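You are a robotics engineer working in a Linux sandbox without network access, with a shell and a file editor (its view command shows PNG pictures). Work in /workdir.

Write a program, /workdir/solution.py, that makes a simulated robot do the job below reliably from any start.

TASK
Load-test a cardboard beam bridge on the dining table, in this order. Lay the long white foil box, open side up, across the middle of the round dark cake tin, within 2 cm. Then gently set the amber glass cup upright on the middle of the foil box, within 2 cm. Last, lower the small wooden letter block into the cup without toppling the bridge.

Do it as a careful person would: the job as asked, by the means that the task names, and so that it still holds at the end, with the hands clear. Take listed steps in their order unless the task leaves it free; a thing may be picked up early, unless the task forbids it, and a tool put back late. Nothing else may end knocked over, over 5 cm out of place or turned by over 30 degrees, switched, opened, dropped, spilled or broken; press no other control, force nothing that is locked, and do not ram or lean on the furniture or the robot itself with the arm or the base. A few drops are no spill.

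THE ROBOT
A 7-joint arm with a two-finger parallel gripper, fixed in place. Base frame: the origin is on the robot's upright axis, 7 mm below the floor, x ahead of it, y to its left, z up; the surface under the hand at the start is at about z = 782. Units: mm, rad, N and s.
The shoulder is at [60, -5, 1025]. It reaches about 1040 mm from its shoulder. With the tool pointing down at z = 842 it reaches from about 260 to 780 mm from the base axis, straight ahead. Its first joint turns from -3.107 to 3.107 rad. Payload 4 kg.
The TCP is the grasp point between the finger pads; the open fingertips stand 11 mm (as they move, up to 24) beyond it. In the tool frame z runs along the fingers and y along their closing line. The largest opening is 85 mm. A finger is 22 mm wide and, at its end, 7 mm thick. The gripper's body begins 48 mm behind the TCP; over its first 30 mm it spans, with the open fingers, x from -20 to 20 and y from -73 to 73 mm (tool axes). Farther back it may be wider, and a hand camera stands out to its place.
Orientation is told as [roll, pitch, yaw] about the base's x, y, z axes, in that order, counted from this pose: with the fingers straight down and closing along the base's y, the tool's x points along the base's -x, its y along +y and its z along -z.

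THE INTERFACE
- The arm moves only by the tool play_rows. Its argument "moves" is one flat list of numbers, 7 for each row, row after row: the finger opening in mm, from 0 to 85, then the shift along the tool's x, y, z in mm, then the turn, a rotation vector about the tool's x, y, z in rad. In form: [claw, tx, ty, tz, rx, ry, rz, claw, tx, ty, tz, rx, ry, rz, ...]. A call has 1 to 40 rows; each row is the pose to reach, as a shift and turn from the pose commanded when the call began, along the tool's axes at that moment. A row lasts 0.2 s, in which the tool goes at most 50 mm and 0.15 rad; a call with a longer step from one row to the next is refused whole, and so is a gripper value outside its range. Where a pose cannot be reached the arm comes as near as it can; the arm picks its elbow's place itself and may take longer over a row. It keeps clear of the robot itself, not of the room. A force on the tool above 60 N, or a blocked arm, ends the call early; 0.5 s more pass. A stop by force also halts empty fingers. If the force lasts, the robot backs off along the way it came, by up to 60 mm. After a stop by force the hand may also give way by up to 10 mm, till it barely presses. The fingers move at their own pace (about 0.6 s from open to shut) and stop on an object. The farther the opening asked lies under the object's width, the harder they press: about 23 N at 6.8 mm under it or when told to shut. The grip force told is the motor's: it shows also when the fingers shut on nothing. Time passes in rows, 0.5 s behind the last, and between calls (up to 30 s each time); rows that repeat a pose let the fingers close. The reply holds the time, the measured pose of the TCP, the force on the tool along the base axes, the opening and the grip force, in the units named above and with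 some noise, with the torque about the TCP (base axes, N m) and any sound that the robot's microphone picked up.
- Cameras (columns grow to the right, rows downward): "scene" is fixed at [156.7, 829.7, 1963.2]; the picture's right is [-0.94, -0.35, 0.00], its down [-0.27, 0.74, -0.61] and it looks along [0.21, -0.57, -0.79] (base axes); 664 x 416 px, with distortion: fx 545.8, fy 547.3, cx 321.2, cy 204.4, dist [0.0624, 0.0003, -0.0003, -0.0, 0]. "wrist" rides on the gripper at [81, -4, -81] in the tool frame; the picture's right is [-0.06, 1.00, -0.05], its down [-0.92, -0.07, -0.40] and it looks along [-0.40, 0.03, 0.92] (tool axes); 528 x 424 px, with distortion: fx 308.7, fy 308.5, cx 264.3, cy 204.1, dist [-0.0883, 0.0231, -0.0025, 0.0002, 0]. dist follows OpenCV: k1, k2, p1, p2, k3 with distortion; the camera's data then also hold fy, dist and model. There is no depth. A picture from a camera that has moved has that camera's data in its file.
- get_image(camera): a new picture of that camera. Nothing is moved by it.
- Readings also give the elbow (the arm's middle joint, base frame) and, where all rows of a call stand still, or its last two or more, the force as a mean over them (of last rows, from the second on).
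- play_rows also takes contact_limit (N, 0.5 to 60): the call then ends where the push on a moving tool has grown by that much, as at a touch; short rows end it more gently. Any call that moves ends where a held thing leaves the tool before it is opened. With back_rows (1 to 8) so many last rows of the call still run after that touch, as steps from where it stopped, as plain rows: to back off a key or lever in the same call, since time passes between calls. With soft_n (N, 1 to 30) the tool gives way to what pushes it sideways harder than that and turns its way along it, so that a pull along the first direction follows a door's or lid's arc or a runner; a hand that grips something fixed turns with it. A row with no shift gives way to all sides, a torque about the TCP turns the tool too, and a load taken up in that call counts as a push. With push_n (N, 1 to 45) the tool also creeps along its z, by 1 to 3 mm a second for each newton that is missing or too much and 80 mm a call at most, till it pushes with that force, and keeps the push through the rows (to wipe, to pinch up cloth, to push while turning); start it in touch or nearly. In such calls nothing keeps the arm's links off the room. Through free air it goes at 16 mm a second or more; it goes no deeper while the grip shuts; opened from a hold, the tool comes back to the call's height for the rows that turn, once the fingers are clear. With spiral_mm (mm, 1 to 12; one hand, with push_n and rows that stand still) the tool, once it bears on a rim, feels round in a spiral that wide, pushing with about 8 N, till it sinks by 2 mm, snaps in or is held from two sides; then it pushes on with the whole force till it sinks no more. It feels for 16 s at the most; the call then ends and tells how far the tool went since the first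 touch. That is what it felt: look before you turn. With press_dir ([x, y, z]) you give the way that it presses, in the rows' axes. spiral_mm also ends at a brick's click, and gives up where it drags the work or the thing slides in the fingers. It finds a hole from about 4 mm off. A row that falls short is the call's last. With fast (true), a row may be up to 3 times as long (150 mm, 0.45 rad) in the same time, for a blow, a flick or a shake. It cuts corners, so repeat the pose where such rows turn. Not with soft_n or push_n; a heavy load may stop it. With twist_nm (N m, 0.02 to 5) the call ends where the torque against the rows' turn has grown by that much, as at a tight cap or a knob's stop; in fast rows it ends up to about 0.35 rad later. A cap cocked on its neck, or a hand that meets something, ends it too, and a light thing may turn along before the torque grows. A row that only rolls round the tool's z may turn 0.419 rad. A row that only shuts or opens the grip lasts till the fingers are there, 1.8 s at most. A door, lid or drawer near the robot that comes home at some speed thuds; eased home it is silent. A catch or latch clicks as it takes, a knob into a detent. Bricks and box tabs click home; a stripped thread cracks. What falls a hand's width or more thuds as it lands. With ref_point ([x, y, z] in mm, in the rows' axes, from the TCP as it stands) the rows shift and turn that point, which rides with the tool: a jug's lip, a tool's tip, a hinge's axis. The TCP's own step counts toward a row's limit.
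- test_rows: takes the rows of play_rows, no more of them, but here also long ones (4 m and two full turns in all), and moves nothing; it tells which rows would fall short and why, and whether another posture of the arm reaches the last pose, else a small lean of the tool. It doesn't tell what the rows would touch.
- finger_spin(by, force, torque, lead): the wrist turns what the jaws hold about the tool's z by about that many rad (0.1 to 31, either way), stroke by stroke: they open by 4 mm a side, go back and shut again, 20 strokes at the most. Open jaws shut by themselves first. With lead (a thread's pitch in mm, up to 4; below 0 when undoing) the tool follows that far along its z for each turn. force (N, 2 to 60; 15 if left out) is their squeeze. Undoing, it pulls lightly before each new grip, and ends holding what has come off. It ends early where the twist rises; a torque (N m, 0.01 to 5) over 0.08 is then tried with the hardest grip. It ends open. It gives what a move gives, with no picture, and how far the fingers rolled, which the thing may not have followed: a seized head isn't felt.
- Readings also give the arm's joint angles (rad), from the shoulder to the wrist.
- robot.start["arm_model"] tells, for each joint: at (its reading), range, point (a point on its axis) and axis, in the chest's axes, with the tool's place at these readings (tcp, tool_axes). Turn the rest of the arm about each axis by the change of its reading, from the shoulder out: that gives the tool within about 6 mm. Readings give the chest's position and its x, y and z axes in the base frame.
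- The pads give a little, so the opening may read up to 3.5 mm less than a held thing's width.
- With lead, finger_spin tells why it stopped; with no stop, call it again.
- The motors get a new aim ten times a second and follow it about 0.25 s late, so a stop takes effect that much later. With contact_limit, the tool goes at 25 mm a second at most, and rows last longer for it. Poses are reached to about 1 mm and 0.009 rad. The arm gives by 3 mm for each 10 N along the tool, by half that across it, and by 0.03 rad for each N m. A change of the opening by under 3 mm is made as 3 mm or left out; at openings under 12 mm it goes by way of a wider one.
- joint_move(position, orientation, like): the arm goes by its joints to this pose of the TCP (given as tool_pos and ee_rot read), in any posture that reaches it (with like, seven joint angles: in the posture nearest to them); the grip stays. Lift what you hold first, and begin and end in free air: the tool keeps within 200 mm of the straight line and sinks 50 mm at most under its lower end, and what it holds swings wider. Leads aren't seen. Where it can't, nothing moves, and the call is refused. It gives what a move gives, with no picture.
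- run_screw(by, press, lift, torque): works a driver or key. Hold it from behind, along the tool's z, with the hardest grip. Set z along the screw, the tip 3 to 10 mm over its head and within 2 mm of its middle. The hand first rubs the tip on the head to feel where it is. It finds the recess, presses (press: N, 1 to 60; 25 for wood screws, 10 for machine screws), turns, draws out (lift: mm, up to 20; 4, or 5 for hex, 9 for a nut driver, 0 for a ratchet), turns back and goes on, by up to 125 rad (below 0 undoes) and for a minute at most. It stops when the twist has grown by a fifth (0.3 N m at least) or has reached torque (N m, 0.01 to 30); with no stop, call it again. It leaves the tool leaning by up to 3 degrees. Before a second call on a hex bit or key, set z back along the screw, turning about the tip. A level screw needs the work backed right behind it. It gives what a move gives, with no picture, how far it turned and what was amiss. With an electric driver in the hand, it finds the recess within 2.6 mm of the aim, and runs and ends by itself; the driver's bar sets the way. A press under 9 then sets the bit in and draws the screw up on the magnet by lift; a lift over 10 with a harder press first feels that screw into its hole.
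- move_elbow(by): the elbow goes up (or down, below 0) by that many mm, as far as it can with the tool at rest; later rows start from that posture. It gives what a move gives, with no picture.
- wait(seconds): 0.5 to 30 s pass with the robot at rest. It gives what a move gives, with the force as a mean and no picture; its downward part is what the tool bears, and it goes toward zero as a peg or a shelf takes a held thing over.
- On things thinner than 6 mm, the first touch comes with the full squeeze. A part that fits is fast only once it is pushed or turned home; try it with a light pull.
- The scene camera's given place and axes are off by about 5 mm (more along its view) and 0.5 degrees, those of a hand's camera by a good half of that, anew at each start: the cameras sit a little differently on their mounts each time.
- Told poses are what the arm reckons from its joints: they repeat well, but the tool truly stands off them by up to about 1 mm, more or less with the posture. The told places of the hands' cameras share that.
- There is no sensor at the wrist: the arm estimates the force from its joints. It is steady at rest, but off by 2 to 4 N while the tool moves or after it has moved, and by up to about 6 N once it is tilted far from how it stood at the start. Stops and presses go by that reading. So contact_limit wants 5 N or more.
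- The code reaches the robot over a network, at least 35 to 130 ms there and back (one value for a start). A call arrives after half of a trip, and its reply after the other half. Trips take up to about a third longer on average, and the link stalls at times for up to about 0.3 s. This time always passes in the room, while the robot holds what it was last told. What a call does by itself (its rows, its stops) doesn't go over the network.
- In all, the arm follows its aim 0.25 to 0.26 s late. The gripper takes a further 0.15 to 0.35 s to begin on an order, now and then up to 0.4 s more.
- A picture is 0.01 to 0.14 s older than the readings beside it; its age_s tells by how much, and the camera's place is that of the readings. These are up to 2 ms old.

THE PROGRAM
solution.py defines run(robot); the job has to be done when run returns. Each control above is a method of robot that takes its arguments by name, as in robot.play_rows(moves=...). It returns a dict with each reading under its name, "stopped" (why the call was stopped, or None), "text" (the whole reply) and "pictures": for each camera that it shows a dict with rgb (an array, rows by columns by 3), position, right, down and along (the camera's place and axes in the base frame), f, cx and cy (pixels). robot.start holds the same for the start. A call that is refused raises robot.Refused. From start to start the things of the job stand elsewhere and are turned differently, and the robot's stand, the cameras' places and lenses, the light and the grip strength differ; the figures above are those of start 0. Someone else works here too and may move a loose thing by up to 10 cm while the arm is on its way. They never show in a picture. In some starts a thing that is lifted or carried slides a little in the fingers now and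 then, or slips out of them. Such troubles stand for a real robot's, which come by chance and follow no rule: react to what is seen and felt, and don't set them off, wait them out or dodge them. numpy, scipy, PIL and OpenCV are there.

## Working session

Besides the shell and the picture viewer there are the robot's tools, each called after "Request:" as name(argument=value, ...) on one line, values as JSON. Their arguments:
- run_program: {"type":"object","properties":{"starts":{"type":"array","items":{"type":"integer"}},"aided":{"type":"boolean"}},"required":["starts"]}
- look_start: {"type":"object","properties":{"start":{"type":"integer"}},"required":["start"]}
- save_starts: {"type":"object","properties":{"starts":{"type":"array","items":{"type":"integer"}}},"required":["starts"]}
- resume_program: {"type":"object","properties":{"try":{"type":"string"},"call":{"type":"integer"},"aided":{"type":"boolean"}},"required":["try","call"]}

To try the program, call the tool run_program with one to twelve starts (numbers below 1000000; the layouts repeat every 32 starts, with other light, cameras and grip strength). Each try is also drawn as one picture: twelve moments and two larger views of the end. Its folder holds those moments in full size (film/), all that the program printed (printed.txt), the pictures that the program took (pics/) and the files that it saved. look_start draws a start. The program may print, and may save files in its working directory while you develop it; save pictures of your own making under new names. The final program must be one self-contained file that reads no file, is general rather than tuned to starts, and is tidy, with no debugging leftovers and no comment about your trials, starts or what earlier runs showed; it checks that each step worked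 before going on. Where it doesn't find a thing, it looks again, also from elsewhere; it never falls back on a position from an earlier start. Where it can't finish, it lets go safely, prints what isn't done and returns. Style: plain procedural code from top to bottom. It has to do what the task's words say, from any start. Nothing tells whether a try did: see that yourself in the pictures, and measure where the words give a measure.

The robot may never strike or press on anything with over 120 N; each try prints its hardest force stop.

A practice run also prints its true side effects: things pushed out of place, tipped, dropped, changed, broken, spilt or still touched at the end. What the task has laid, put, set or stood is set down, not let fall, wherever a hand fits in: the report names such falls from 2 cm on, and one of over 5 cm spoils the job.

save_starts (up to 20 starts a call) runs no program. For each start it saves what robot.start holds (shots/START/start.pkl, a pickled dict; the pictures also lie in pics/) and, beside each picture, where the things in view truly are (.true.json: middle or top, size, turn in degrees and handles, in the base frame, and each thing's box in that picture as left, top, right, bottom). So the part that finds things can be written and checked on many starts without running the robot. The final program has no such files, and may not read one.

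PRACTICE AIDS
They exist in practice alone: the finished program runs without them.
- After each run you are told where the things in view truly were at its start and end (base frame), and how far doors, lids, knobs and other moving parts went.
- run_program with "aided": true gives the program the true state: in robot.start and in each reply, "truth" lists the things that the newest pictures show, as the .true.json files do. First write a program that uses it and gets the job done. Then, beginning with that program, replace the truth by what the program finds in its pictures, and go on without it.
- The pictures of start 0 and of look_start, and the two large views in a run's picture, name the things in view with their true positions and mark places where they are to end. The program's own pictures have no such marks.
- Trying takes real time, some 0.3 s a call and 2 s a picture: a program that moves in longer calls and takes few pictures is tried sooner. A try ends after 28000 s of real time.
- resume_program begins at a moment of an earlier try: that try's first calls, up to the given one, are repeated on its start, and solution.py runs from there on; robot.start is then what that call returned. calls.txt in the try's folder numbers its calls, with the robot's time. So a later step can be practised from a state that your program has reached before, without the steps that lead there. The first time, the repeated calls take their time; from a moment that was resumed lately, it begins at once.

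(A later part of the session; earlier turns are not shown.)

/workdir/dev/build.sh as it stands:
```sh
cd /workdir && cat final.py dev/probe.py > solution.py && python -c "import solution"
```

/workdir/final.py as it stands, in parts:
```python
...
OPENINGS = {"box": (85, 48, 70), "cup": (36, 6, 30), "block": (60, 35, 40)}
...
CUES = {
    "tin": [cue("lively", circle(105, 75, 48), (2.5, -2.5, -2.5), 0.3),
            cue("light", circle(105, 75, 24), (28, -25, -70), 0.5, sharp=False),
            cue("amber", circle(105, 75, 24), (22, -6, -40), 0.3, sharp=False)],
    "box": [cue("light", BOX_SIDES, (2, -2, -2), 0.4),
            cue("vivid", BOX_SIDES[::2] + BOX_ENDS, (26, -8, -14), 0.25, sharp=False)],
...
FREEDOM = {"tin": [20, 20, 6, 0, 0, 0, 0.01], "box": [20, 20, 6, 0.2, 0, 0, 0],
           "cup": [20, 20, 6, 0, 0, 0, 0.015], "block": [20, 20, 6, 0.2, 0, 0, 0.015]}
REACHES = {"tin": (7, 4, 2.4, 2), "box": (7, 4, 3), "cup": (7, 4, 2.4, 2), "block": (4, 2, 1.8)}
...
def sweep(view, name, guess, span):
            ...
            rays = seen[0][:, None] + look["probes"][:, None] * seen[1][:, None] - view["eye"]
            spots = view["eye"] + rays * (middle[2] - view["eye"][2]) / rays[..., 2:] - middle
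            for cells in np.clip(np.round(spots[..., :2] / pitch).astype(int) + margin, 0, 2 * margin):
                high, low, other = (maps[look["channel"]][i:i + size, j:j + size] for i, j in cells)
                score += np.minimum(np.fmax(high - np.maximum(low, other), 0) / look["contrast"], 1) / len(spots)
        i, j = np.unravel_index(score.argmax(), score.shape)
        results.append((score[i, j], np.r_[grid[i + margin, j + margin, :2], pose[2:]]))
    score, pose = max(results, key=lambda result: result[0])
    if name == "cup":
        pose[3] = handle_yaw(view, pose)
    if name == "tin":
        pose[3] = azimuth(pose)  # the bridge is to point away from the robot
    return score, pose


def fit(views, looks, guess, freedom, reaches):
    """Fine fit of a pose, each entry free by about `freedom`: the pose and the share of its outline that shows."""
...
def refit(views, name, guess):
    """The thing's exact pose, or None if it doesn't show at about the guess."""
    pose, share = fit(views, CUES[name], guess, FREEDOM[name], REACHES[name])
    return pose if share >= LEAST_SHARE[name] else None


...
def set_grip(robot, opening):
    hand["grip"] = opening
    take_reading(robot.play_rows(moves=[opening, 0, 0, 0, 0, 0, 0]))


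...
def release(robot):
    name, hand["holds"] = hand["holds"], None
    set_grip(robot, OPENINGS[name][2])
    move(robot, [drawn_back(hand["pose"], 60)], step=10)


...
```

View /workdir/dev/o.png

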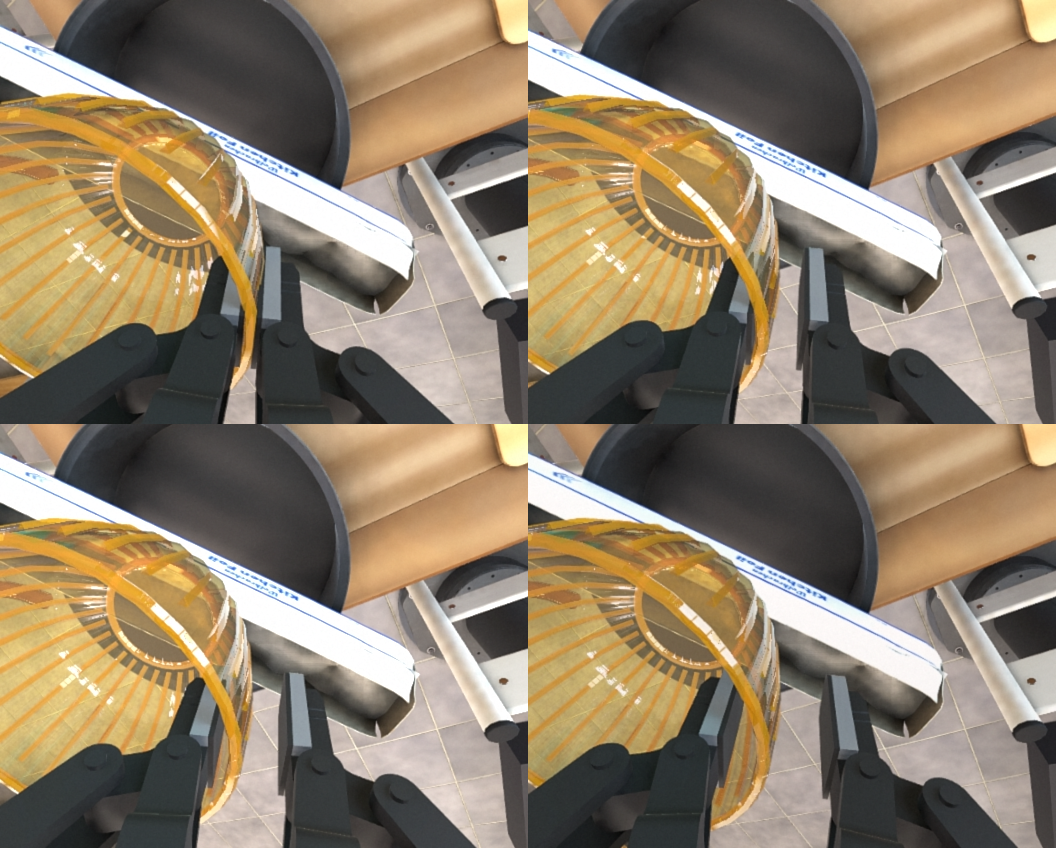

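```bash
cd /workdir && python - <<'E'
s=open('final.py').read()
def rep(a,b,n=1):
    global s
    assert s.count(a)==n,(a,s.count(a))
    s=s.replace(a,b)
rep('''    pose, share = fit(views, CUES[name], guess, FREEDOM[name], REACHES[name])
''','''    freedom = list(FREEDOM[name])
    if name == "box" and len(views) == 1:
        freedom[2] = 0  # one distant view of its two long edges tells little about its height
    pose, share = fit(views, CUES[name], guess, freedom, REACHES[name])
''')
rep('''    set_grip(robot, OPENINGS[name][2])
''','''    if name == "cup":
        set_grip(robot, 13)  # loosen first, so that the inner finger doesn't drag the cup along
    set_grip(robot, OPENINGS[name][2])
''')
open('final.py','w').write(s)
E
awk 'length>120' final.py; cp final.py solution.py; cp final.py dev/final_v26.py; python dev/t28.py | grep "box\|tin"; time DZ=6 python dev/replay.py final.py 024 2
```

```text
tin -14 60 54 54 xy 3.4 10.0 z -23.7 -9.0 -1.2
tin -8 60 59 59 xy 2.3 6.4 z -12.9 -3.3 -0.1
tin 0 60 60 60 xy 2.1 3.7 z -1.2 0.2 2.3
tin 8 60 60 60 xy 2.3 4.1 z 1.1 2.9 5.1
tin 14 60 58 58 xy 2.4 4.3 z 2.4 4.4 6.9
box -14 48 48 48 xy 3.0 8.5 z -1.3 0.7 3.0
box -8 48 48 48 xy 1.7 4.0 z -1.1 0.7 4.2
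box 0 48 48 48 xy 1.7 3.6 z -1.0 0.9 4.2
box 8 48 48 48 xy 4.9 10.9 z -0.7 1.2 3.8
box 14 48 48 48 xy 9.4 14.1 z -1.0 1.3 4.2
24 replays
024_start192 dz6.0 g0.6 b0.01 n0 at 38/98: sweep tin span 160 score 1.64; fit tin 1 share 0.85; sweep box span 60 score 1.21; fit box 1 share 0.94; sweep cup span 60 score 0.09; sweep cup span 400 score 0.56; sweep cup span 400 score 0.07; sweep cup span 400 score 0.05; sw
024_start192 dz-6.0 g1.25 b1.1 n0 at 57/98: fit other 1 share 0.77; fit box 1 share 0.63; LOWER cup True
024_start204 dz-6.0 g1.25 b0.01 n0 at 13/79: fit other 1 share 0.77; sweep tin span 400 score 1.47; sweep tin span 400 score 1.62; sweep tin span 400 score 1.90; Setback: the arm fell short of its goal.
024_start204 dz6.0 g1.0 b1.1 n4 at 53/79: fit other 1 share 0.64; fit box 1 share 0.85; LOWER cup True
024_start205 dz6.0 g0.8 b1.1 n4 at 13/116: fit other 1 share 0.69; sweep tin span 400 score 0.88; sweep tin span 400 score 1.28; sweep tin span 400 score 1.57; Setback: the arm fell short of its goal.
024_start205 dz-6.0 g1.25 b0.01 n8 at 13/116: fit other 1 share 0.72; sweep tin span 400 score 1.00; sweep tin span 400 score 1.28; sweep tin span 400 score 1.64; Setback: the arm fell short of its goal.
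024_start206 dz-6.0 g0.8 b0.01 n0 at 38/100: sweep tin span 160 score 1.93; fit tin 1 share 0.83; sweep box span 60 score 1.22; fit box 1 share 1.00; sweep cup span 60 score 0.06; sweep cup span 400 score 0.58; sweep cup span 400 score 0.76; sweep cup span 400 score 0.07; sw
024_start206 dz6.0 g0.8 b0.7 n0 at 13/100: fit other 1 share 0.78; sweep tin span 400 score 0.80; sweep tin span 400 score 1.60; sweep tin span 400 score 1.86; Setback: the arm fell short of its goal.
024_start207 dz6.0 g1.25 b0.01 n0 at 13/79: fit other 1 share 0.78; sweep tin span 400 score 0.84; sweep tin span 400 score 1.67; sweep tin span 400 score 1.83; Setback: the arm fell short of its goal.
024_start207 dz-6.0 g1.0 b0.01 n4 at 13/79: fit other 1 share 0.78; sweep tin span 400 score 0.85; sweep tin span 400 score 1.60; sweep tin span 400 score 1.72; Setback: the arm fell short of its goal.
024_start208 dz-6.0 g0.6 b1.1 n0 at 13/94: fit other 1 share 0.72; sweep tin span 400 score 1.45; sweep tin span 400 score 1.84; sweep tin span 400 score 2.09; Setback: the arm fell short of its goal.
024_start208 dz6.0 g1.25 b0.7 n8 at 13/94: fit other 1 share 0.78; sweep tin span 400 score 1.59; sweep tin span 400 score 1.81; sweep tin span 400 score 2.04; Setback: the arm fell short of its goal.
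024_start209 dz6.0 g0.6 b1.1 n0 at 13/94: fit other 1 share 0.78; sweep tin span 400 score 0.80; sweep tin span 400 score 1.56; sweep tin span 400 score 1.80; Setback: the arm fell short of its goal.
024_start209 dz-6.0 g0.8 b1.1 n4 at 53/94: fit other 1 share 0.58; fit box 1 share 0.82; LOWER cup True
024_start210 dz-6.0 g1.0 b0.7 n8 at 53/79: fit other 1 share 0.74; fit box 1 share 0.78; LOWER cup True
024_start210 dz6.0 g0.6 b1.1 n8 at 12/79: fit other 1 share 0.77; sweep tin span 400 score 0.93; sweep tin span 400 score 1.66; sweep tin span 400 score 1.67
024_start211 dz6.0 g1.0 b1.1 n0 at 13/97: fit other 1 share 0.78; sweep tin span 400 score 0.86; sweep tin span 400 score 1.66; sweep tin span 400 score 1.81; Setback: the arm fell short of its goal.
024_start211 dz-6.0 g1.25 b0.7 n0 at 19/97: sweep box span 160 score 1.95; fit box 1 share 0.97; sweep cup span 60 score 0.08; PICK box; Setback: the arm fell short of its goal.
024_start212 dz-6.0 g1.0 b0.7 n0 at 53/79: fit other 1 share 0.70; fit box 1 share 0.82; LOWER cup True
024_start212 dz6.0 g0.6 b0.01 n4 at 13/79: fit other 1 share 0.78; sweep tin span 400 score 1.45; sweep tin span 400 score 1.69; sweep tin span 400 score 1.80; Setback: the arm fell short of its goal.
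024_start213 dz6.0 g0.6 b1.1 n8 at 53/79: fit other 1 share 0.68; fit box 1 share 0.79; LOWER cup True
024_start213 dz-6.0 g0.8 b0.7 n4 at 13/79: fit other 1 share 0.78; sweep tin span 400 score 1.12; sweep tin span 400 score 1.92; sweep tin span 400 score 1.99; Setback: the arm fell short of its goal.
024_start214 dz-6.0 g1.25 b0.7 n8 at 16/97: sweep tin span 160 score 2.10; fit tin 1 share 0.73; sweep box span 60 score 0.66; fit box 1 share 0.12; sweep box span 400 score 1.82; sweep box span 400 score 1.73; sweep box span 400 score 0.84; sweep box span 400 score 0.84; S
024_start214 dz6.0 g0.6 b1.1 n0 at 13/97: fit other 1 share 0.78; sweep tin span 400 score 1.31; sweep tin span 400 score 1.28; sweep tin span 400 score 1.58; Setback: the arm fell short of its goal.
real	0m36.810s
user	1m10.406s
sys	0m2.317s
```

Request:
run_program(starts=[215,216,217,218,219,220,221,222,223,224,225,226])

```text
start 215: the program ran to its end; ended at 156 s after 79 calls; force stops 0; side effects: none; picture: runs/026_start215/film.png
truly, at the start (base frame, mm): kitchen foil box middle [476.0, 28.0, 812.0], turned -105.0 degrees; cake tin middle [511.0, 401.0, 821.0], turned -118.0 degrees; ribbed glass cup middle [612.0, -61.0, 829.0], turned -110.0 degrees; letter block middle [591.0, 134.0, 806.0], turned 73.0 degrees; preserve jar middle [458.0, -266.0, 848.0], turned -152.0 degrees; wooden place mat middle [556.0, 47.0, 786.0], turned -92.0 degrees
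truly, at the end (base frame, mm): kitchen foil box middle [514.0, 405.0, 882.0], turned 42.0 degrees; cake tin middle [511.0, 401.0, 821.0], turned -118.0 degrees; ribbed glass cup middle [519.0, 414.0, 947.0], turned 41.0 degrees; letter block middle [506.0, 404.0, 929.0], turned 132.0 degrees
truly, parts that move: right table leaf slides from 0 (shut) to 250 (open) mm: 0 at the start, 0 to 0 on the way, 0 at the end; left table leaf slides from 0 (shut) to 250 (open) mm: 0 at the start, 0 to 0 on the way, 0 at the end
Done. Off the middle: box 4 mm, cup 4 mm, block 3 mm.

start 216: the program ran to its end; ended at 154 s after 79 calls; force stops 0; side effects: none; picture: runs/026_start216/film.png
truly, at the start (base frame, mm): kitchen foil box middle [550.0, -65.0, 812.0], turned 63.0 degrees; cake tin middle [610.0, 284.0, 821.0], turned 157.0 degrees; ribbed glass cup middle [666.0, -180.0, 829.0], turned -114.0 degrees; letter block middle [688.0, 16.0, 806.0], turned -153.0 degrees
truly, at the end (base frame, mm): kitchen foil box middle [611.0, 286.0, 883.0], turned -152.0 degrees; cake tin middle [610.0, 284.0, 821.0], turned 157.0 degrees; ribbed glass cup middle [619.0, 289.0, 948.0], turned 26.0 degrees; letter block middle [603.0, 281.0, 929.0], turned -154.0 degrees
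truly, parts that move: left table leaf slides from 0 (shut) to 250 (open) mm: 0 at the start, 0 to 0 on the way, 0 at the end
Done. Off the middle: box 2 mm, cup 2 mm, block 0 mm.

start 217: the program ran to its end; ended at 156 s after 79 calls; force stops 0; side effects: none; picture: runs/026_start217/film.png
truly, at the start (base frame, mm): kitchen foil box middle [481.0, -86.0, 804.0], turned 76.0 degrees; cake tin middle [568.0, 282.0, 813.0], turned -20.0 degrees; ribbed glass cup middle [611.0, -198.0, 821.0], turned -114.0 degrees; letter block middle [621.0, 14.0, 798.0], turned 67.0 degrees; wooden place mat middle [563.0, -77.0, 778.0], turned -96.0 degrees; preserve jar middle [502.0, -392.0, 823.0], turned -110.0 degrees
truly, at the end (base frame, mm): kitchen foil box middle [568.0, 283.0, 874.0], turned -151.0 degrees; cake tin middle [568.0, 282.0, 813.0], turned -20.0 degrees; ribbed glass cup middle [576.0, 288.0, 939.0], turned 30.0 degrees; letter block middle [560.0, 281.0, 921.0], turned 120.0 degrees
truly, parts that move: left table leaf slides from 0 (shut) to 250 (open) mm: 0 at the start, 0 to 0 on the way, 0 at the end
Done. Off the middle: box 1 mm, cup 2 mm, block 3 mm.

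start 218: the program ran to its end; ended at 176 s after 94 calls; force stops 0; side effects: none; picture: runs/026_start218/film.png
truly, at the start (base frame, mm): kitchen foil box middle [485.0, -66.0, 802.0], turned 80.0 degrees; cake tin middle [558.0, 309.0, 810.0], turned -93.0 degrees; ribbed glass cup middle [604.0, -179.0, 819.0], turned -113.0 degrees; letter block middle [612.0, 17.0, 795.0], turned 177.0 degrees; second cream cleaner flip lid middle [431.0, -365.0, 974.0], turned to -0.0 degrees (shut 0.0, open 150.0); cream cleaner middle [430.0, -366.0, 871.0], turned 118.0 degrees; wooden place mat middle [562.0, -52.0, 775.0], turned -95.0 degrees
truly, at the end (base frame, mm): kitchen foil box middle [558.0, 311.0, 871.0], turned -148.0 degrees; cake tin middle [558.0, 309.0, 810.0], turned -93.0 degrees; ribbed glass cup middle [565.0, 318.0, 936.0], turned 35.0 degrees; letter block middle [550.0, 310.0, 918.0], turned -145.0 degrees
truly, parts that move: second cream cleaner flip lid turns from 0 (shut) to 150 (open) degrees: -0 at the start, -0 to -0 on the way, -0 at the end; right table leaf slides from 0 (shut) to 250 (open) mm: 0 at the start, 0 to 0 on the way, 0 at the end; left table leaf slides from 0 (shut) to 250 (open) mm: 0 at the start, 0 to 0 on the way, 0 at the end
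Setback: the block has moved.
Done. Off the middle: box 2 mm, cup 4 mm, block 2 mm.

start 219: the program ran to its end; ended at 173 s after 94 calls; force stops 0; side effects: none; picture: runs/026_start219/film.png
truly, at the start (base frame, mm): kitchen foil box middle [538.0, -31.0, 795.0], turned 5.0 degrees; cake tin middle [631.0, 328.0, 804.0], turned 94.0 degrees; ribbed glass cup middle [669.0, -146.0, 812.0], turned -113.0 degrees; letter block middle [677.0, 49.0, 789.0], turned -171.0 degrees; gas cylinder middle [546.0, -362.0, 934.0], turned -48.0 degrees; wooden place mat middle [619.0, -35.0, 769.0], turned -95.0 degrees
truly, at the end (base frame, mm): kitchen foil box middle [634.0, 329.0, 865.0], turned 29.0 degrees; cake tin middle [631.0, 328.0, 804.0], turned 94.0 degrees; ribbed glass cup middle [642.0, 334.0, 930.0], turned 29.0 degrees; letter block middle [629.0, 325.0, 912.0], turned -149.0 degrees
truly, parts that move: left table leaf slides from 0 (shut) to 250 (open) mm: 0 at the start, 0 to 0 on the way, 0 at the end
Setback: the block has moved.
Done. Off the middle: box 3 mm, cup 3 mm, block 2 mm.

start 220: the program ran to its end; ended at 159 s after 79 calls; force stops 0; side effects: none; picture: runs/026_start220/film.png
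truly, at the start (base frame, mm): kitchen foil box middle [544.0, -49.0, 809.0], turned -113.0 degrees; cake tin middle [559.0, 309.0, 817.0], turned 107.0 degrees; ribbed glass cup middle [679.0, -152.0, 826.0], turned -111.0 degrees; letter block middle [671.0, 27.0, 802.0], turned -65.0 degrees; tinted tumbler middle [509.0, -352.0, 830.0], turned 45.0 degrees
truly, at the end (base frame, mm): kitchen foil box middle [562.0, 309.0, 879.0], turned 32.0 degrees; cake tin middle [559.0, 309.0, 817.0], turned 107.0 degrees; ribbed glass cup middle [569.0, 313.0, 944.0], turned 31.0 degrees; letter block middle [554.0, 304.0, 925.0], turned -60.0 degrees
truly, parts that move: left table leaf slides from 0 (shut) to 250 (open) mm: 0 at the start, 0 to 0 on the way, 0 at the end
Done. Off the middle: box 2 mm, cup 1 mm, block 1 mm.

start 221: the program ran to its end; ended at 166 s after 86 calls; force stops 0; side effects: none; picture: runs/026_start221/film.png
truly, at the start (base frame, mm): kitchen foil box middle [505.0, -100.0, 805.0], turned -107.0 degrees; cake tin middle [622.0, 201.0, 813.0], turned -113.0 degrees; ribbed glass cup middle [631.0, -219.0, 822.0], turned -114.0 degrees; letter block middle [625.0, -22.0, 798.0], turned -55.0 degrees; soy sauce bottle middle [456.0, -405.0, 870.0], turned -73.0 degrees
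truly, at the end (base frame, mm): kitchen foil box middle [623.0, 203.0, 875.0], turned 20.0 degrees; cake tin middle [622.0, 201.0, 813.0], turned -113.0 degrees; ribbed glass cup middle [629.0, 208.0, 940.0], turned 19.0 degrees; letter block middle [611.0, 202.0, 921.0], turned 21.0 degrees; wooden place mat middle [586.0, -99.0, 778.0], turned -96.0 degrees; left table leaf middle [874.0, 175.0, 737.0], slid to 0.0 (shut 0.0, open 250.0)
truly, parts that move: right table leaf slides from 0 (shut) to 250 (open) mm: 0 at the start, 0 to 0 on the way, 0 at the end; left table leaf slides from 0 (shut) to 250 (open) mm: 0 at the start, 0 to 0 on the way, 0 at the end
Done. Off the middle: box 3 mm, cup 2 mm, block 1 mm.

start 222: the program ran to its end; ended at 159 s after 82 calls; force stops 0; side effects: none; picture: runs/026_start222/film.png
truly, at the start (base frame, mm): kitchen foil box middle [460.0, -3.0, 799.0], turned -180.0 degrees; cake tin middle [541.0, 300.0, 807.0], turned -76.0 degrees; ribbed glass cup middle [596.0, -120.0, 816.0], turned -111.0 degrees; letter block middle [598.0, 76.0, 792.0], turned 158.0 degrees
truly, at the end (base frame, mm): kitchen foil box middle [540.0, 302.0, 869.0], turned -148.0 degrees; cake tin middle [541.0, 300.0, 807.0], turned -76.0 degrees; ribbed glass cup middle [547.0, 306.0, 934.0], turned 31.0 degrees; letter block middle [531.0, 295.0, 915.0], turned -148.0 degrees
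truly, parts that move: left table leaf slides from 0 (shut) to 250 (open) mm: 0 at the start, 0 to 0 on the way, 0 at the end
Done. Off the middle: box 2 mm, cup 1 mm, block 1 mm.

start 223: the program ran to its end; ended at 184 s after 94 calls; force stops 0; side effects: none; picture: runs/026_start223/film.png
truly, at the start (base frame, mm): kitchen foil box middle [489.0, 69.0, 802.0], turned -93.0 degrees; cake tin middle [500.0, 446.0, 810.0], turned -105.0 degrees; ribbed glass cup middle [629.0, -8.0, 819.0], turned -105.0 degrees; letter block middle [591.0, 189.0, 795.0], turned 123.0 degrees; wooden place mat middle [562.0, 96.0, 775.0], turned -87.0 degrees
truly, at the end (base frame, mm): kitchen foil box middle [501.0, 449.0, 872.0], turned 46.0 degrees; cake tin middle [500.0, 446.0, 810.0], turned -105.0 degrees; ribbed glass cup middle [505.0, 458.0, 937.0], turned 47.0 degrees; letter block middle [492.0, 447.0, 918.0], turned 137.0 degrees
Setback: the block has moved.
Done. Off the middle: box 3 mm, cup 4 mm, block 2 mm.

start 224: the program ran to its end; ended at 190 s after 94 calls; force stops 0; side effects: none; picture: runs/026_start224/film.png
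truly, at the start (base frame, mm): kitchen foil box middle [477.0, -51.0, 811.0], turned -106.0 degrees; cake tin middle [548.0, 326.0, 819.0], turned 20.0 degrees; ribbed glass cup middle [605.0, -151.0, 828.0], turned -110.0 degrees; letter block middle [602.0, 49.0, 805.0], turned 159.0 degrees; wooden place mat middle [546.0, -40.0, 785.0], turned -92.0 degrees
truly, at the end (base frame, mm): kitchen foil box middle [550.0, 328.0, 881.0], turned 34.0 degrees; cake tin middle [548.0, 326.0, 819.0], turned 20.0 degrees; ribbed glass cup middle [552.0, 329.0, 946.0], turned 33.0 degrees; letter block middle [536.0, 319.0, 927.0], turned -147.0 degrees
truly, parts that move: right table leaf slides from 0 (shut) to 250 (open) mm: 0 at the start, 0 to 0 on the way, 0 at the end; left table leaf slides from 0 (shut) to 250 (open) mm: 0 at the start, 0 to 0 on the way, 0 at the end
Setback: the block has moved.
Done. Off the middle: box 2 mm, cup 4 mm, block 1 mm.

start 225: the program ran to its end; ended at 159 s after 79 calls; force stops 0; side effects: none; picture: runs/026_start225/film.png
truly, at the start (base frame, mm): kitchen foil box middle [525.0, -13.0, 807.0], turned -97.0 degrees; cake tin middle [607.0, 377.0, 816.0], turned -179.0 degrees; ribbed glass cup middle [664.0, -105.0, 824.0], turned -107.0 degrees; letter block middle [636.0, 101.0, 801.0], turned 38.0 degrees; wooden place mat middle [603.0, 15.0, 781.0], turned -89.0 degrees
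truly, at the end (base frame, mm): kitchen foil box middle [608.0, 379.0, 878.0], turned 35.0 degrees; cake tin middle [607.0, 377.0, 816.0], turned -179.0 degrees; ribbed glass cup middle [613.0, 386.0, 943.0], turned 35.0 degrees; letter block middle [599.0, 377.0, 924.0], turned 36.0 degrees
truly, parts that move: right table leaf slides from 0 (shut) to 250 (open) mm: 0 at the start, 0 to 0 on the way, 0 at the end
Done. Off the middle: box 2 mm, cup 3 mm, block 2 mm.

start 226: the program ran to its end; ended at 167 s after 81 calls; force stops 0; side effects: none; picture: runs/026_start226/film.png
truly, at the start (base frame, mm): kitchen foil box middle [492.0, 62.0, 797.0], turned -93.0 degrees; cake tin middle [535.0, 429.0, 806.0], turned 19.0 degrees; ribbed glass cup middle [637.0, -23.0, 814.0], turned -105.0 degrees; letter block middle [615.0, 164.0, 791.0], turned 161.0 degrees; wooden place mat middle [578.0, 86.0, 771.0], turned -87.0 degrees
truly, at the end (base frame, mm): kitchen foil box middle [538.0, 432.0, 867.0], turned 42.0 degrees; cake tin middle [535.0, 429.0, 806.0], turned 19.0 degrees; ribbed glass cup middle [543.0, 438.0, 932.0], turned 42.0 degrees; letter block middle [530.0, 428.0, 914.0], turned -141.0 degrees
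Done. Off the middle: box 3 mm, cup 3 mm, block 2 mm.
```

View /workdir/runs/026_start221/film.png

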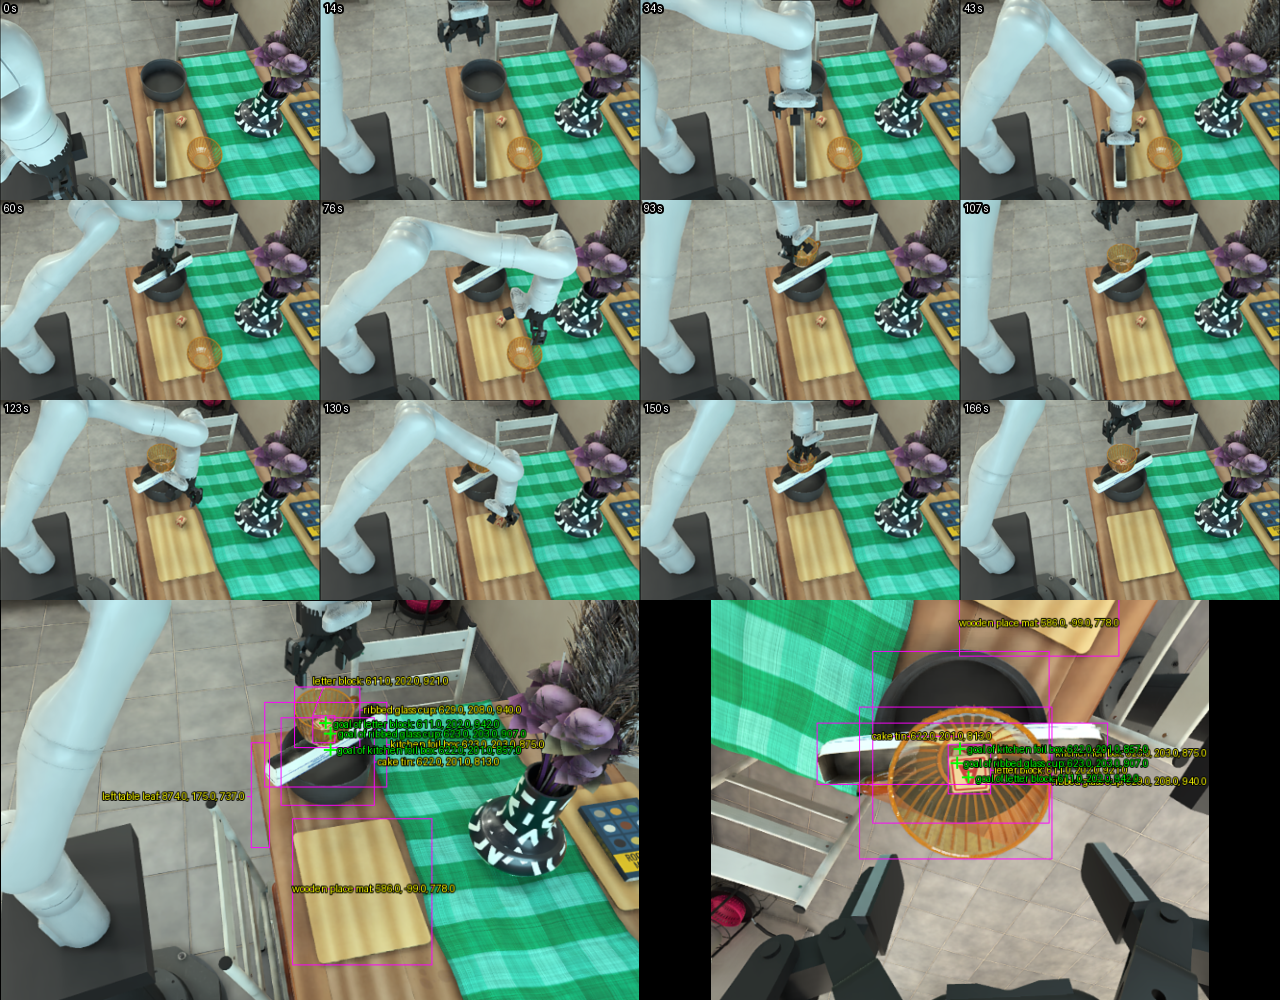

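```bash
cd /workdir && for s in 221 220; do awk '{printf "%s", substr($4,1,1)}' runs/026_start$s/calls.txt; echo; done; cmp final.py solution.py && echo same
```

```text
pjpwgpwgpwgpwgpwgpwgpwgpppwgppppppwgpwgpwgpwgppwgpppppppwgpwgppwgpwgpwgppwgppppppwgpwg
pjpwgpwgpwgpwgpwgpwgpwgpppwgppppppwgpwgpwgpwgppwgpppppppwgpwgpwgpwgppwgppppppwg
same
```

Request:
run_program(starts=[227,228,229,230,231,232,233,234,235,236,237,238])

```text
start 227: the program ran to its end; ended at 155 s after 83 calls; force stops 0; side effects: none; picture: runs/027_start227/film.png
truly, at the start (base frame, mm): kitchen foil box middle [532.0, 22.0, 802.0], turned -86.0 degrees; cake tin middle [576.0, 398.0, 810.0], turned 62.0 degrees; ribbed glass cup middle [677.0, -84.0, 819.0], turned -107.0 degrees; letter block middle [644.0, 125.0, 796.0], turned 37.0 degrees; tumbler middle [523.0, -281.0, 823.0], turned 20.0 degrees
truly, at the end (base frame, mm): kitchen foil box middle [577.0, 401.0, 872.0], turned 38.0 degrees; cake tin middle [576.0, 398.0, 810.0], turned 62.0 degrees; ribbed glass cup middle [581.0, 409.0, 937.0], turned 37.0 degrees; letter block middle [566.0, 398.0, 918.0], turned 37.0 degrees
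truly, parts that move: right table leaf slides from 0 (shut) to 250 (open) mm: 0 at the start, 0 to 0 on the way, 0 at the end
Done. Off the middle: box 4 mm, cup 4 mm, block 1 mm.

start 228: the program ran to its end; ended at 154 s after 79 calls; force stops 0; side effects: none; picture: runs/027_start228/film.png
truly, at the start (base frame, mm): kitchen foil box middle [523.0, -18.0, 802.0], turned -113.0 degrees; cake tin middle [596.0, 377.0, 810.0], turned -2.0 degrees; ribbed glass cup middle [669.0, -114.0, 819.0], turned -108.0 degrees; letter block middle [636.0, 99.0, 796.0], turned -29.0 degrees; preserve jar middle [529.0, -298.0, 820.0], turned 93.0 degrees
truly, at the end (base frame, mm): kitchen foil box middle [597.0, 376.0, 872.0], turned 35.0 degrees; cake tin middle [596.0, 377.0, 810.0], turned -2.0 degrees; ribbed glass cup middle [604.0, 388.0, 937.0], turned 40.0 degrees; letter block middle [591.0, 378.0, 918.0], turned 38.0 degrees
truly, parts that move: right table leaf slides from 0 (shut) to 250 (open) mm: 0 at the start, 0 to 0 on the way, 0 at the end
Done. Off the middle: box 1 mm, cup 8 mm, block 2 mm.

start 229: the program ran to its end; ended at 160 s after 79 calls; force stops 0; side effects: none; picture: runs/027_start229/film.png
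truly, at the start (base frame, mm): kitchen foil box middle [489.0, -31.0, 799.0], turned -81.0 degrees; cake tin middle [541.0, 331.0, 807.0], turned -61.0 degrees; ribbed glass cup middle [616.0, -146.0, 816.0], turned -111.0 degrees; letter block middle [612.0, 72.0, 793.0], turned 122.0 degrees; ginger wine bottle middle [464.0, -340.0, 890.0], turned 84.0 degrees; wooden place mat middle [562.0, -20.0, 772.0], turned -93.0 degrees
truly, at the end (base frame, mm): kitchen foil box middle [543.0, 333.0, 869.0], turned 34.0 degrees; cake tin middle [541.0, 331.0, 807.0], turned -61.0 degrees; ribbed glass cup middle [549.0, 337.0, 934.0], turned 33.0 degrees; letter block middle [534.0, 326.0, 915.0], turned 121.0 degrees
truly, parts that move: right table leaf slides from 0 (shut) to 250 (open) mm: 0 at the start, 0 to 0 on the way, 0 at the end; left table leaf slides from 0 (shut) to 250 (open) mm: 0 at the start, 0 to 0 on the way, 0 at the end
Done. Off the middle: box 2 mm, cup 1 mm, block 0 mm.

start 230: the program ran to its end; ended at 174 s after 86 calls; force stops 0; side effects: none; picture: runs/027_start230/film.png
truly, at the start (base frame, mm): kitchen foil box middle [469.0, -69.0, 804.0], turned -96.0 degrees; cake tin middle [569.0, 296.0, 813.0], turned 169.0 degrees; ribbed glass cup middle [595.0, -176.0, 821.0], turned -114.0 degrees; letter block middle [590.0, 9.0, 798.0], turned -62.0 degrees; wooden place mat middle [548.0, -63.0, 778.0], turned -96.0 degrees
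truly, at the end (base frame, mm): kitchen foil box middle [569.0, 296.0, 874.0], turned 31.0 degrees; cake tin middle [569.0, 296.0, 813.0], turned 169.0 degrees; ribbed glass cup middle [573.0, 301.0, 939.0], turned 34.0 degrees; letter block middle [558.0, 290.0, 921.0], turned -56.0 degrees
Done. Off the middle: box 2 mm, cup 1 mm, block 1 mm.

start 231: the program ran to its end; ended at 185 s after 94 calls; force stops 0; side effects: none; picture: runs/027_start231/film.png
truly, at the start (base frame, mm): kitchen foil box middle [541.0, 89.0, 799.0], turned -102.0 degrees; cake tin middle [528.0, 458.0, 808.0], turned 118.0 degrees; ribbed glass cup middle [704.0, 10.0, 816.0], turned -101.0 degrees; letter block middle [651.0, 204.0, 793.0], turned 71.0 degrees
truly, at the end (base frame, mm): kitchen foil box middle [530.0, 459.0, 869.0], turned 45.0 degrees; cake tin middle [528.0, 458.0, 808.0], turned 118.0 degrees; ribbed glass cup middle [534.0, 466.0, 934.0], turned 45.0 degrees; letter block middle [521.0, 453.0, 916.0], turned 133.0 degrees
truly, parts that move: left table leaf slides from 0 (shut) to 250 (open) mm: 0 at the start, 0 to 0 on the way, 0 at the end
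Setback: the block has moved.
Done. Off the middle: box 1 mm, cup 2 mm, block 0 mm.

start 232: the program ran to its end; ended at 152 s after 79 calls; force stops 0; side effects: none; picture: runs/027_start232/film.png
truly, at the start (base frame, mm): kitchen foil box middle [534.0, -88.0, 803.0], turned -110.0 degrees; cake tin middle [651.0, 283.0, 812.0], turned -94.0 degrees; ribbed glass cup middle [660.0, -187.0, 820.0], turned -114.0 degrees; letter block middle [668.0, 12.0, 796.0], turned 7.0 degrees; preserve jar middle [542.0, -393.0, 839.0], turned 87.0 degrees
truly, at the end (base frame, mm): kitchen foil box middle [653.0, 289.0, 873.0], turned 26.0 degrees; cake tin middle [651.0, 283.0, 812.0], turned -94.0 degrees; ribbed glass cup middle [657.0, 294.0, 938.0], turned 28.0 degrees; letter block middle [641.0, 289.0, 920.0], turned 26.0 degrees
truly, parts that move: right table leaf slides from 0 (shut) to 250 (open) mm: 0 at the start, 0 to 0 on the way, 0 at the end; left table leaf slides from 0 (shut) to 250 (open) mm: 0 at the start, 0 to 0 on the way, 0 at the end
Done. Off the middle: box 6 mm, cup 1 mm, block 3 mm.

start 233: the program ran to its end; ended at 166 s after 79 calls; force stops 0; side effects: none; picture: runs/027_start233/film.png
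truly, at the start (base frame, mm): kitchen foil box middle [525.0, 55.0, 796.0], turned -98.0 degrees; cake tin middle [573.0, 426.0, 804.0], turned -82.0 degrees; ribbed glass cup middle [662.0, -45.0, 813.0], turned -107.0 degrees; letter block middle [635.0, 166.0, 789.0], turned 38.0 degrees; wooden place mat middle [600.0, 68.0, 769.0], turned -89.0 degrees
truly, at the end (base frame, mm): kitchen foil box middle [578.0, 430.0, 866.0], turned 40.0 degrees; cake tin middle [574.0, 427.0, 804.0], turned -82.0 degrees; ribbed glass cup middle [581.0, 435.0, 931.0], turned 42.0 degrees; letter block middle [568.0, 424.0, 912.0], turned 43.0 degrees
Done. Off the middle: box 3 mm, cup 1 mm, block 2 mm.

start 234: the program ran to its end; ended at 164 s after 79 calls; force stops 0; side effects: none; picture: runs/027_start234/film.png
truly, at the start (base frame, mm): kitchen foil box middle [512.0, -85.0, 797.0], turned -99.0 degrees; cake tin middle [539.0, 317.0, 805.0], turned 174.0 degrees; ribbed glass cup middle [635.0, -185.0, 814.0], turned -113.0 degrees; letter block middle [633.0, 6.0, 791.0], turned 117.0 degrees; gas cylinder middle [478.0, -364.0, 935.0], turned 167.0 degrees; wooden place mat middle [582.0, -67.0, 771.0], turned -95.0 degrees
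truly, at the end (base frame, mm): kitchen foil box middle [541.0, 318.0, 867.0], turned 34.0 degrees; cake tin middle [539.0, 317.0, 805.0], turned 174.0 degrees; ribbed glass cup middle [546.0, 322.0, 932.0], turned 32.0 degrees; letter block middle [530.0, 313.0, 913.0], turned 119.0 degrees
truly, parts that move: right table leaf slides from 0 (shut) to 250 (open) mm: 0 at the start, 0 to 0 on the way, 0 at the end; left table leaf slides from 0 (shut) to 250 (open) mm: 0 at the start, 0 to 0 on the way, 0 at the end
Done. Off the middle: box 2 mm, cup 0 mm, block 0 mm.

start 235: the program ran to its end; ended at 185 s after 100 calls; force stops 0; side effects: none; picture: runs/027_start235/film.png
truly, at the start (base frame, mm): kitchen foil box middle [487.0, 14.0, 812.0], turned -84.0 degrees; cake tin middle [475.0, 395.0, 820.0], turned -25.0 degrees; ribbed glass cup middle [617.0, -73.0, 829.0], turned -105.0 degrees; letter block middle [601.0, 126.0, 805.0], turned 50.0 degrees; baking tub middle [473.0, -297.0, 828.0], turned -128.0 degrees; wooden place mat middle [557.0, 36.0, 785.0], turned -87.0 degrees
truly, at the end (base frame, mm): kitchen foil box middle [477.0, 395.0, 881.0], turned 43.0 degrees; cake tin middle [475.0, 395.0, 820.0], turned -25.0 degrees; ribbed glass cup middle [480.0, 400.0, 946.0], turned 45.0 degrees; letter block middle [468.0, 383.0, 928.0], turned 135.0 degrees
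truly, parts that move: right table leaf slides from 0 (shut) to 250 (open) mm: 0 at the start, 0 to 0 on the way, 0 at the end; left table leaf slides from 0 (shut) to 250 (open) mm: 0 at the start, 0 to 0 on the way, 0 at the end
Setback: the block has moved.
Done. Off the middle: box 1 mm, cup 1 mm, block 4 mm.

start 236: the program ran to its end; ended at 154 s after 79 calls; force stops 0; side effects: none; picture: runs/027_start236/film.png
truly, at the start (base frame, mm): kitchen foil box middle [554.0, -26.0, 803.0], turned -100.0 degrees; cake tin middle [571.0, 352.0, 811.0], turned -17.0 degrees; ribbed glass cup middle [677.0, -122.0, 820.0], turned -108.0 degrees; letter block middle [673.0, 83.0, 796.0], turned 52.0 degrees
truly, at the end (base frame, mm): kitchen foil box middle [574.0, 352.0, 872.0], turned 35.0 degrees; cake tin middle [571.0, 352.0, 811.0], turned -17.0 degrees; ribbed glass cup middle [580.0, 356.0, 937.0], turned 34.0 degrees; letter block middle [567.0, 345.0, 919.0], turned 124.0 degrees
truly, parts that move: right table leaf slides from 0 (shut) to 250 (open) mm: 0 at the start, 0 to 0 on the way, 0 at the end
Done. Off the middle: box 1 mm, cup 1 mm, block 2 mm.

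start 237: the program ran to its end; ended at 173 s after 83 calls; force stops 0; side effects: none; picture: runs/027_start237/film.png
truly, at the start (base frame, mm): kitchen foil box middle [552.0, 20.0, 798.0], turned -101.0 degrees; cake tin middle [589.0, 414.0, 806.0], turned 162.0 degrees; ribbed glass cup middle [686.0, -70.0, 815.0], turned -108.0 degrees; letter block middle [678.0, 132.0, 791.0], turned 47.0 degrees; wooden place mat middle [631.0, 43.0, 771.0], turned -90.0 degrees
truly, at the end (base frame, mm): kitchen foil box middle [591.0, 416.0, 868.0], turned 38.0 degrees; cake tin middle [589.0, 414.0, 806.0], turned 162.0 degrees; ribbed glass cup middle [593.0, 422.0, 933.0], turned 39.0 degrees; letter block middle [577.0, 411.0, 914.0], turned 38.0 degrees
truly, parts that move: right table leaf slides from 0 (shut) to 250 (open) mm: 0 at the start, 0 to 0 on the way, 0 at the end
Done. Off the middle: box 2 mm, cup 2 mm, block 2 mm.

start 238: the program ran to its end; ended at 163 s after 79 calls; force stops 0; side effects: none; picture: runs/027_start238/film.png
truly, at the start (base frame, mm): kitchen foil box middle [544.0, 74.0, 801.0], turned -101.0 degrees; cake tin middle [527.0, 439.0, 809.0], turned 180.0 degrees; ribbed glass cup middle [687.0, -17.0, 818.0], turned -102.0 degrees; letter block middle [660.0, 184.0, 795.0], turned 120.0 degrees; preserve jar middle [562.0, -241.0, 832.0], turned -33.0 degrees; wooden place mat middle [620.0, 90.0, 775.0], turned -84.0 degrees
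truly, at the end (base frame, mm): kitchen foil box middle [527.0, 440.0, 871.0], turned 43.0 degrees; cake tin middle [527.0, 439.0, 809.0], turned 180.0 degrees; ribbed glass cup middle [529.0, 448.0, 936.0], turned 48.0 degrees; letter block middle [517.0, 436.0, 917.0], turned 138.0 degrees
truly, parts that move: right table leaf slides from 0 (shut) to 250 (open) mm: 0 at the start, 0 to 0 on the way, 0 at the end
Done. Off the middle: box 2 mm, cup 3 mm, block 2 mm.
```

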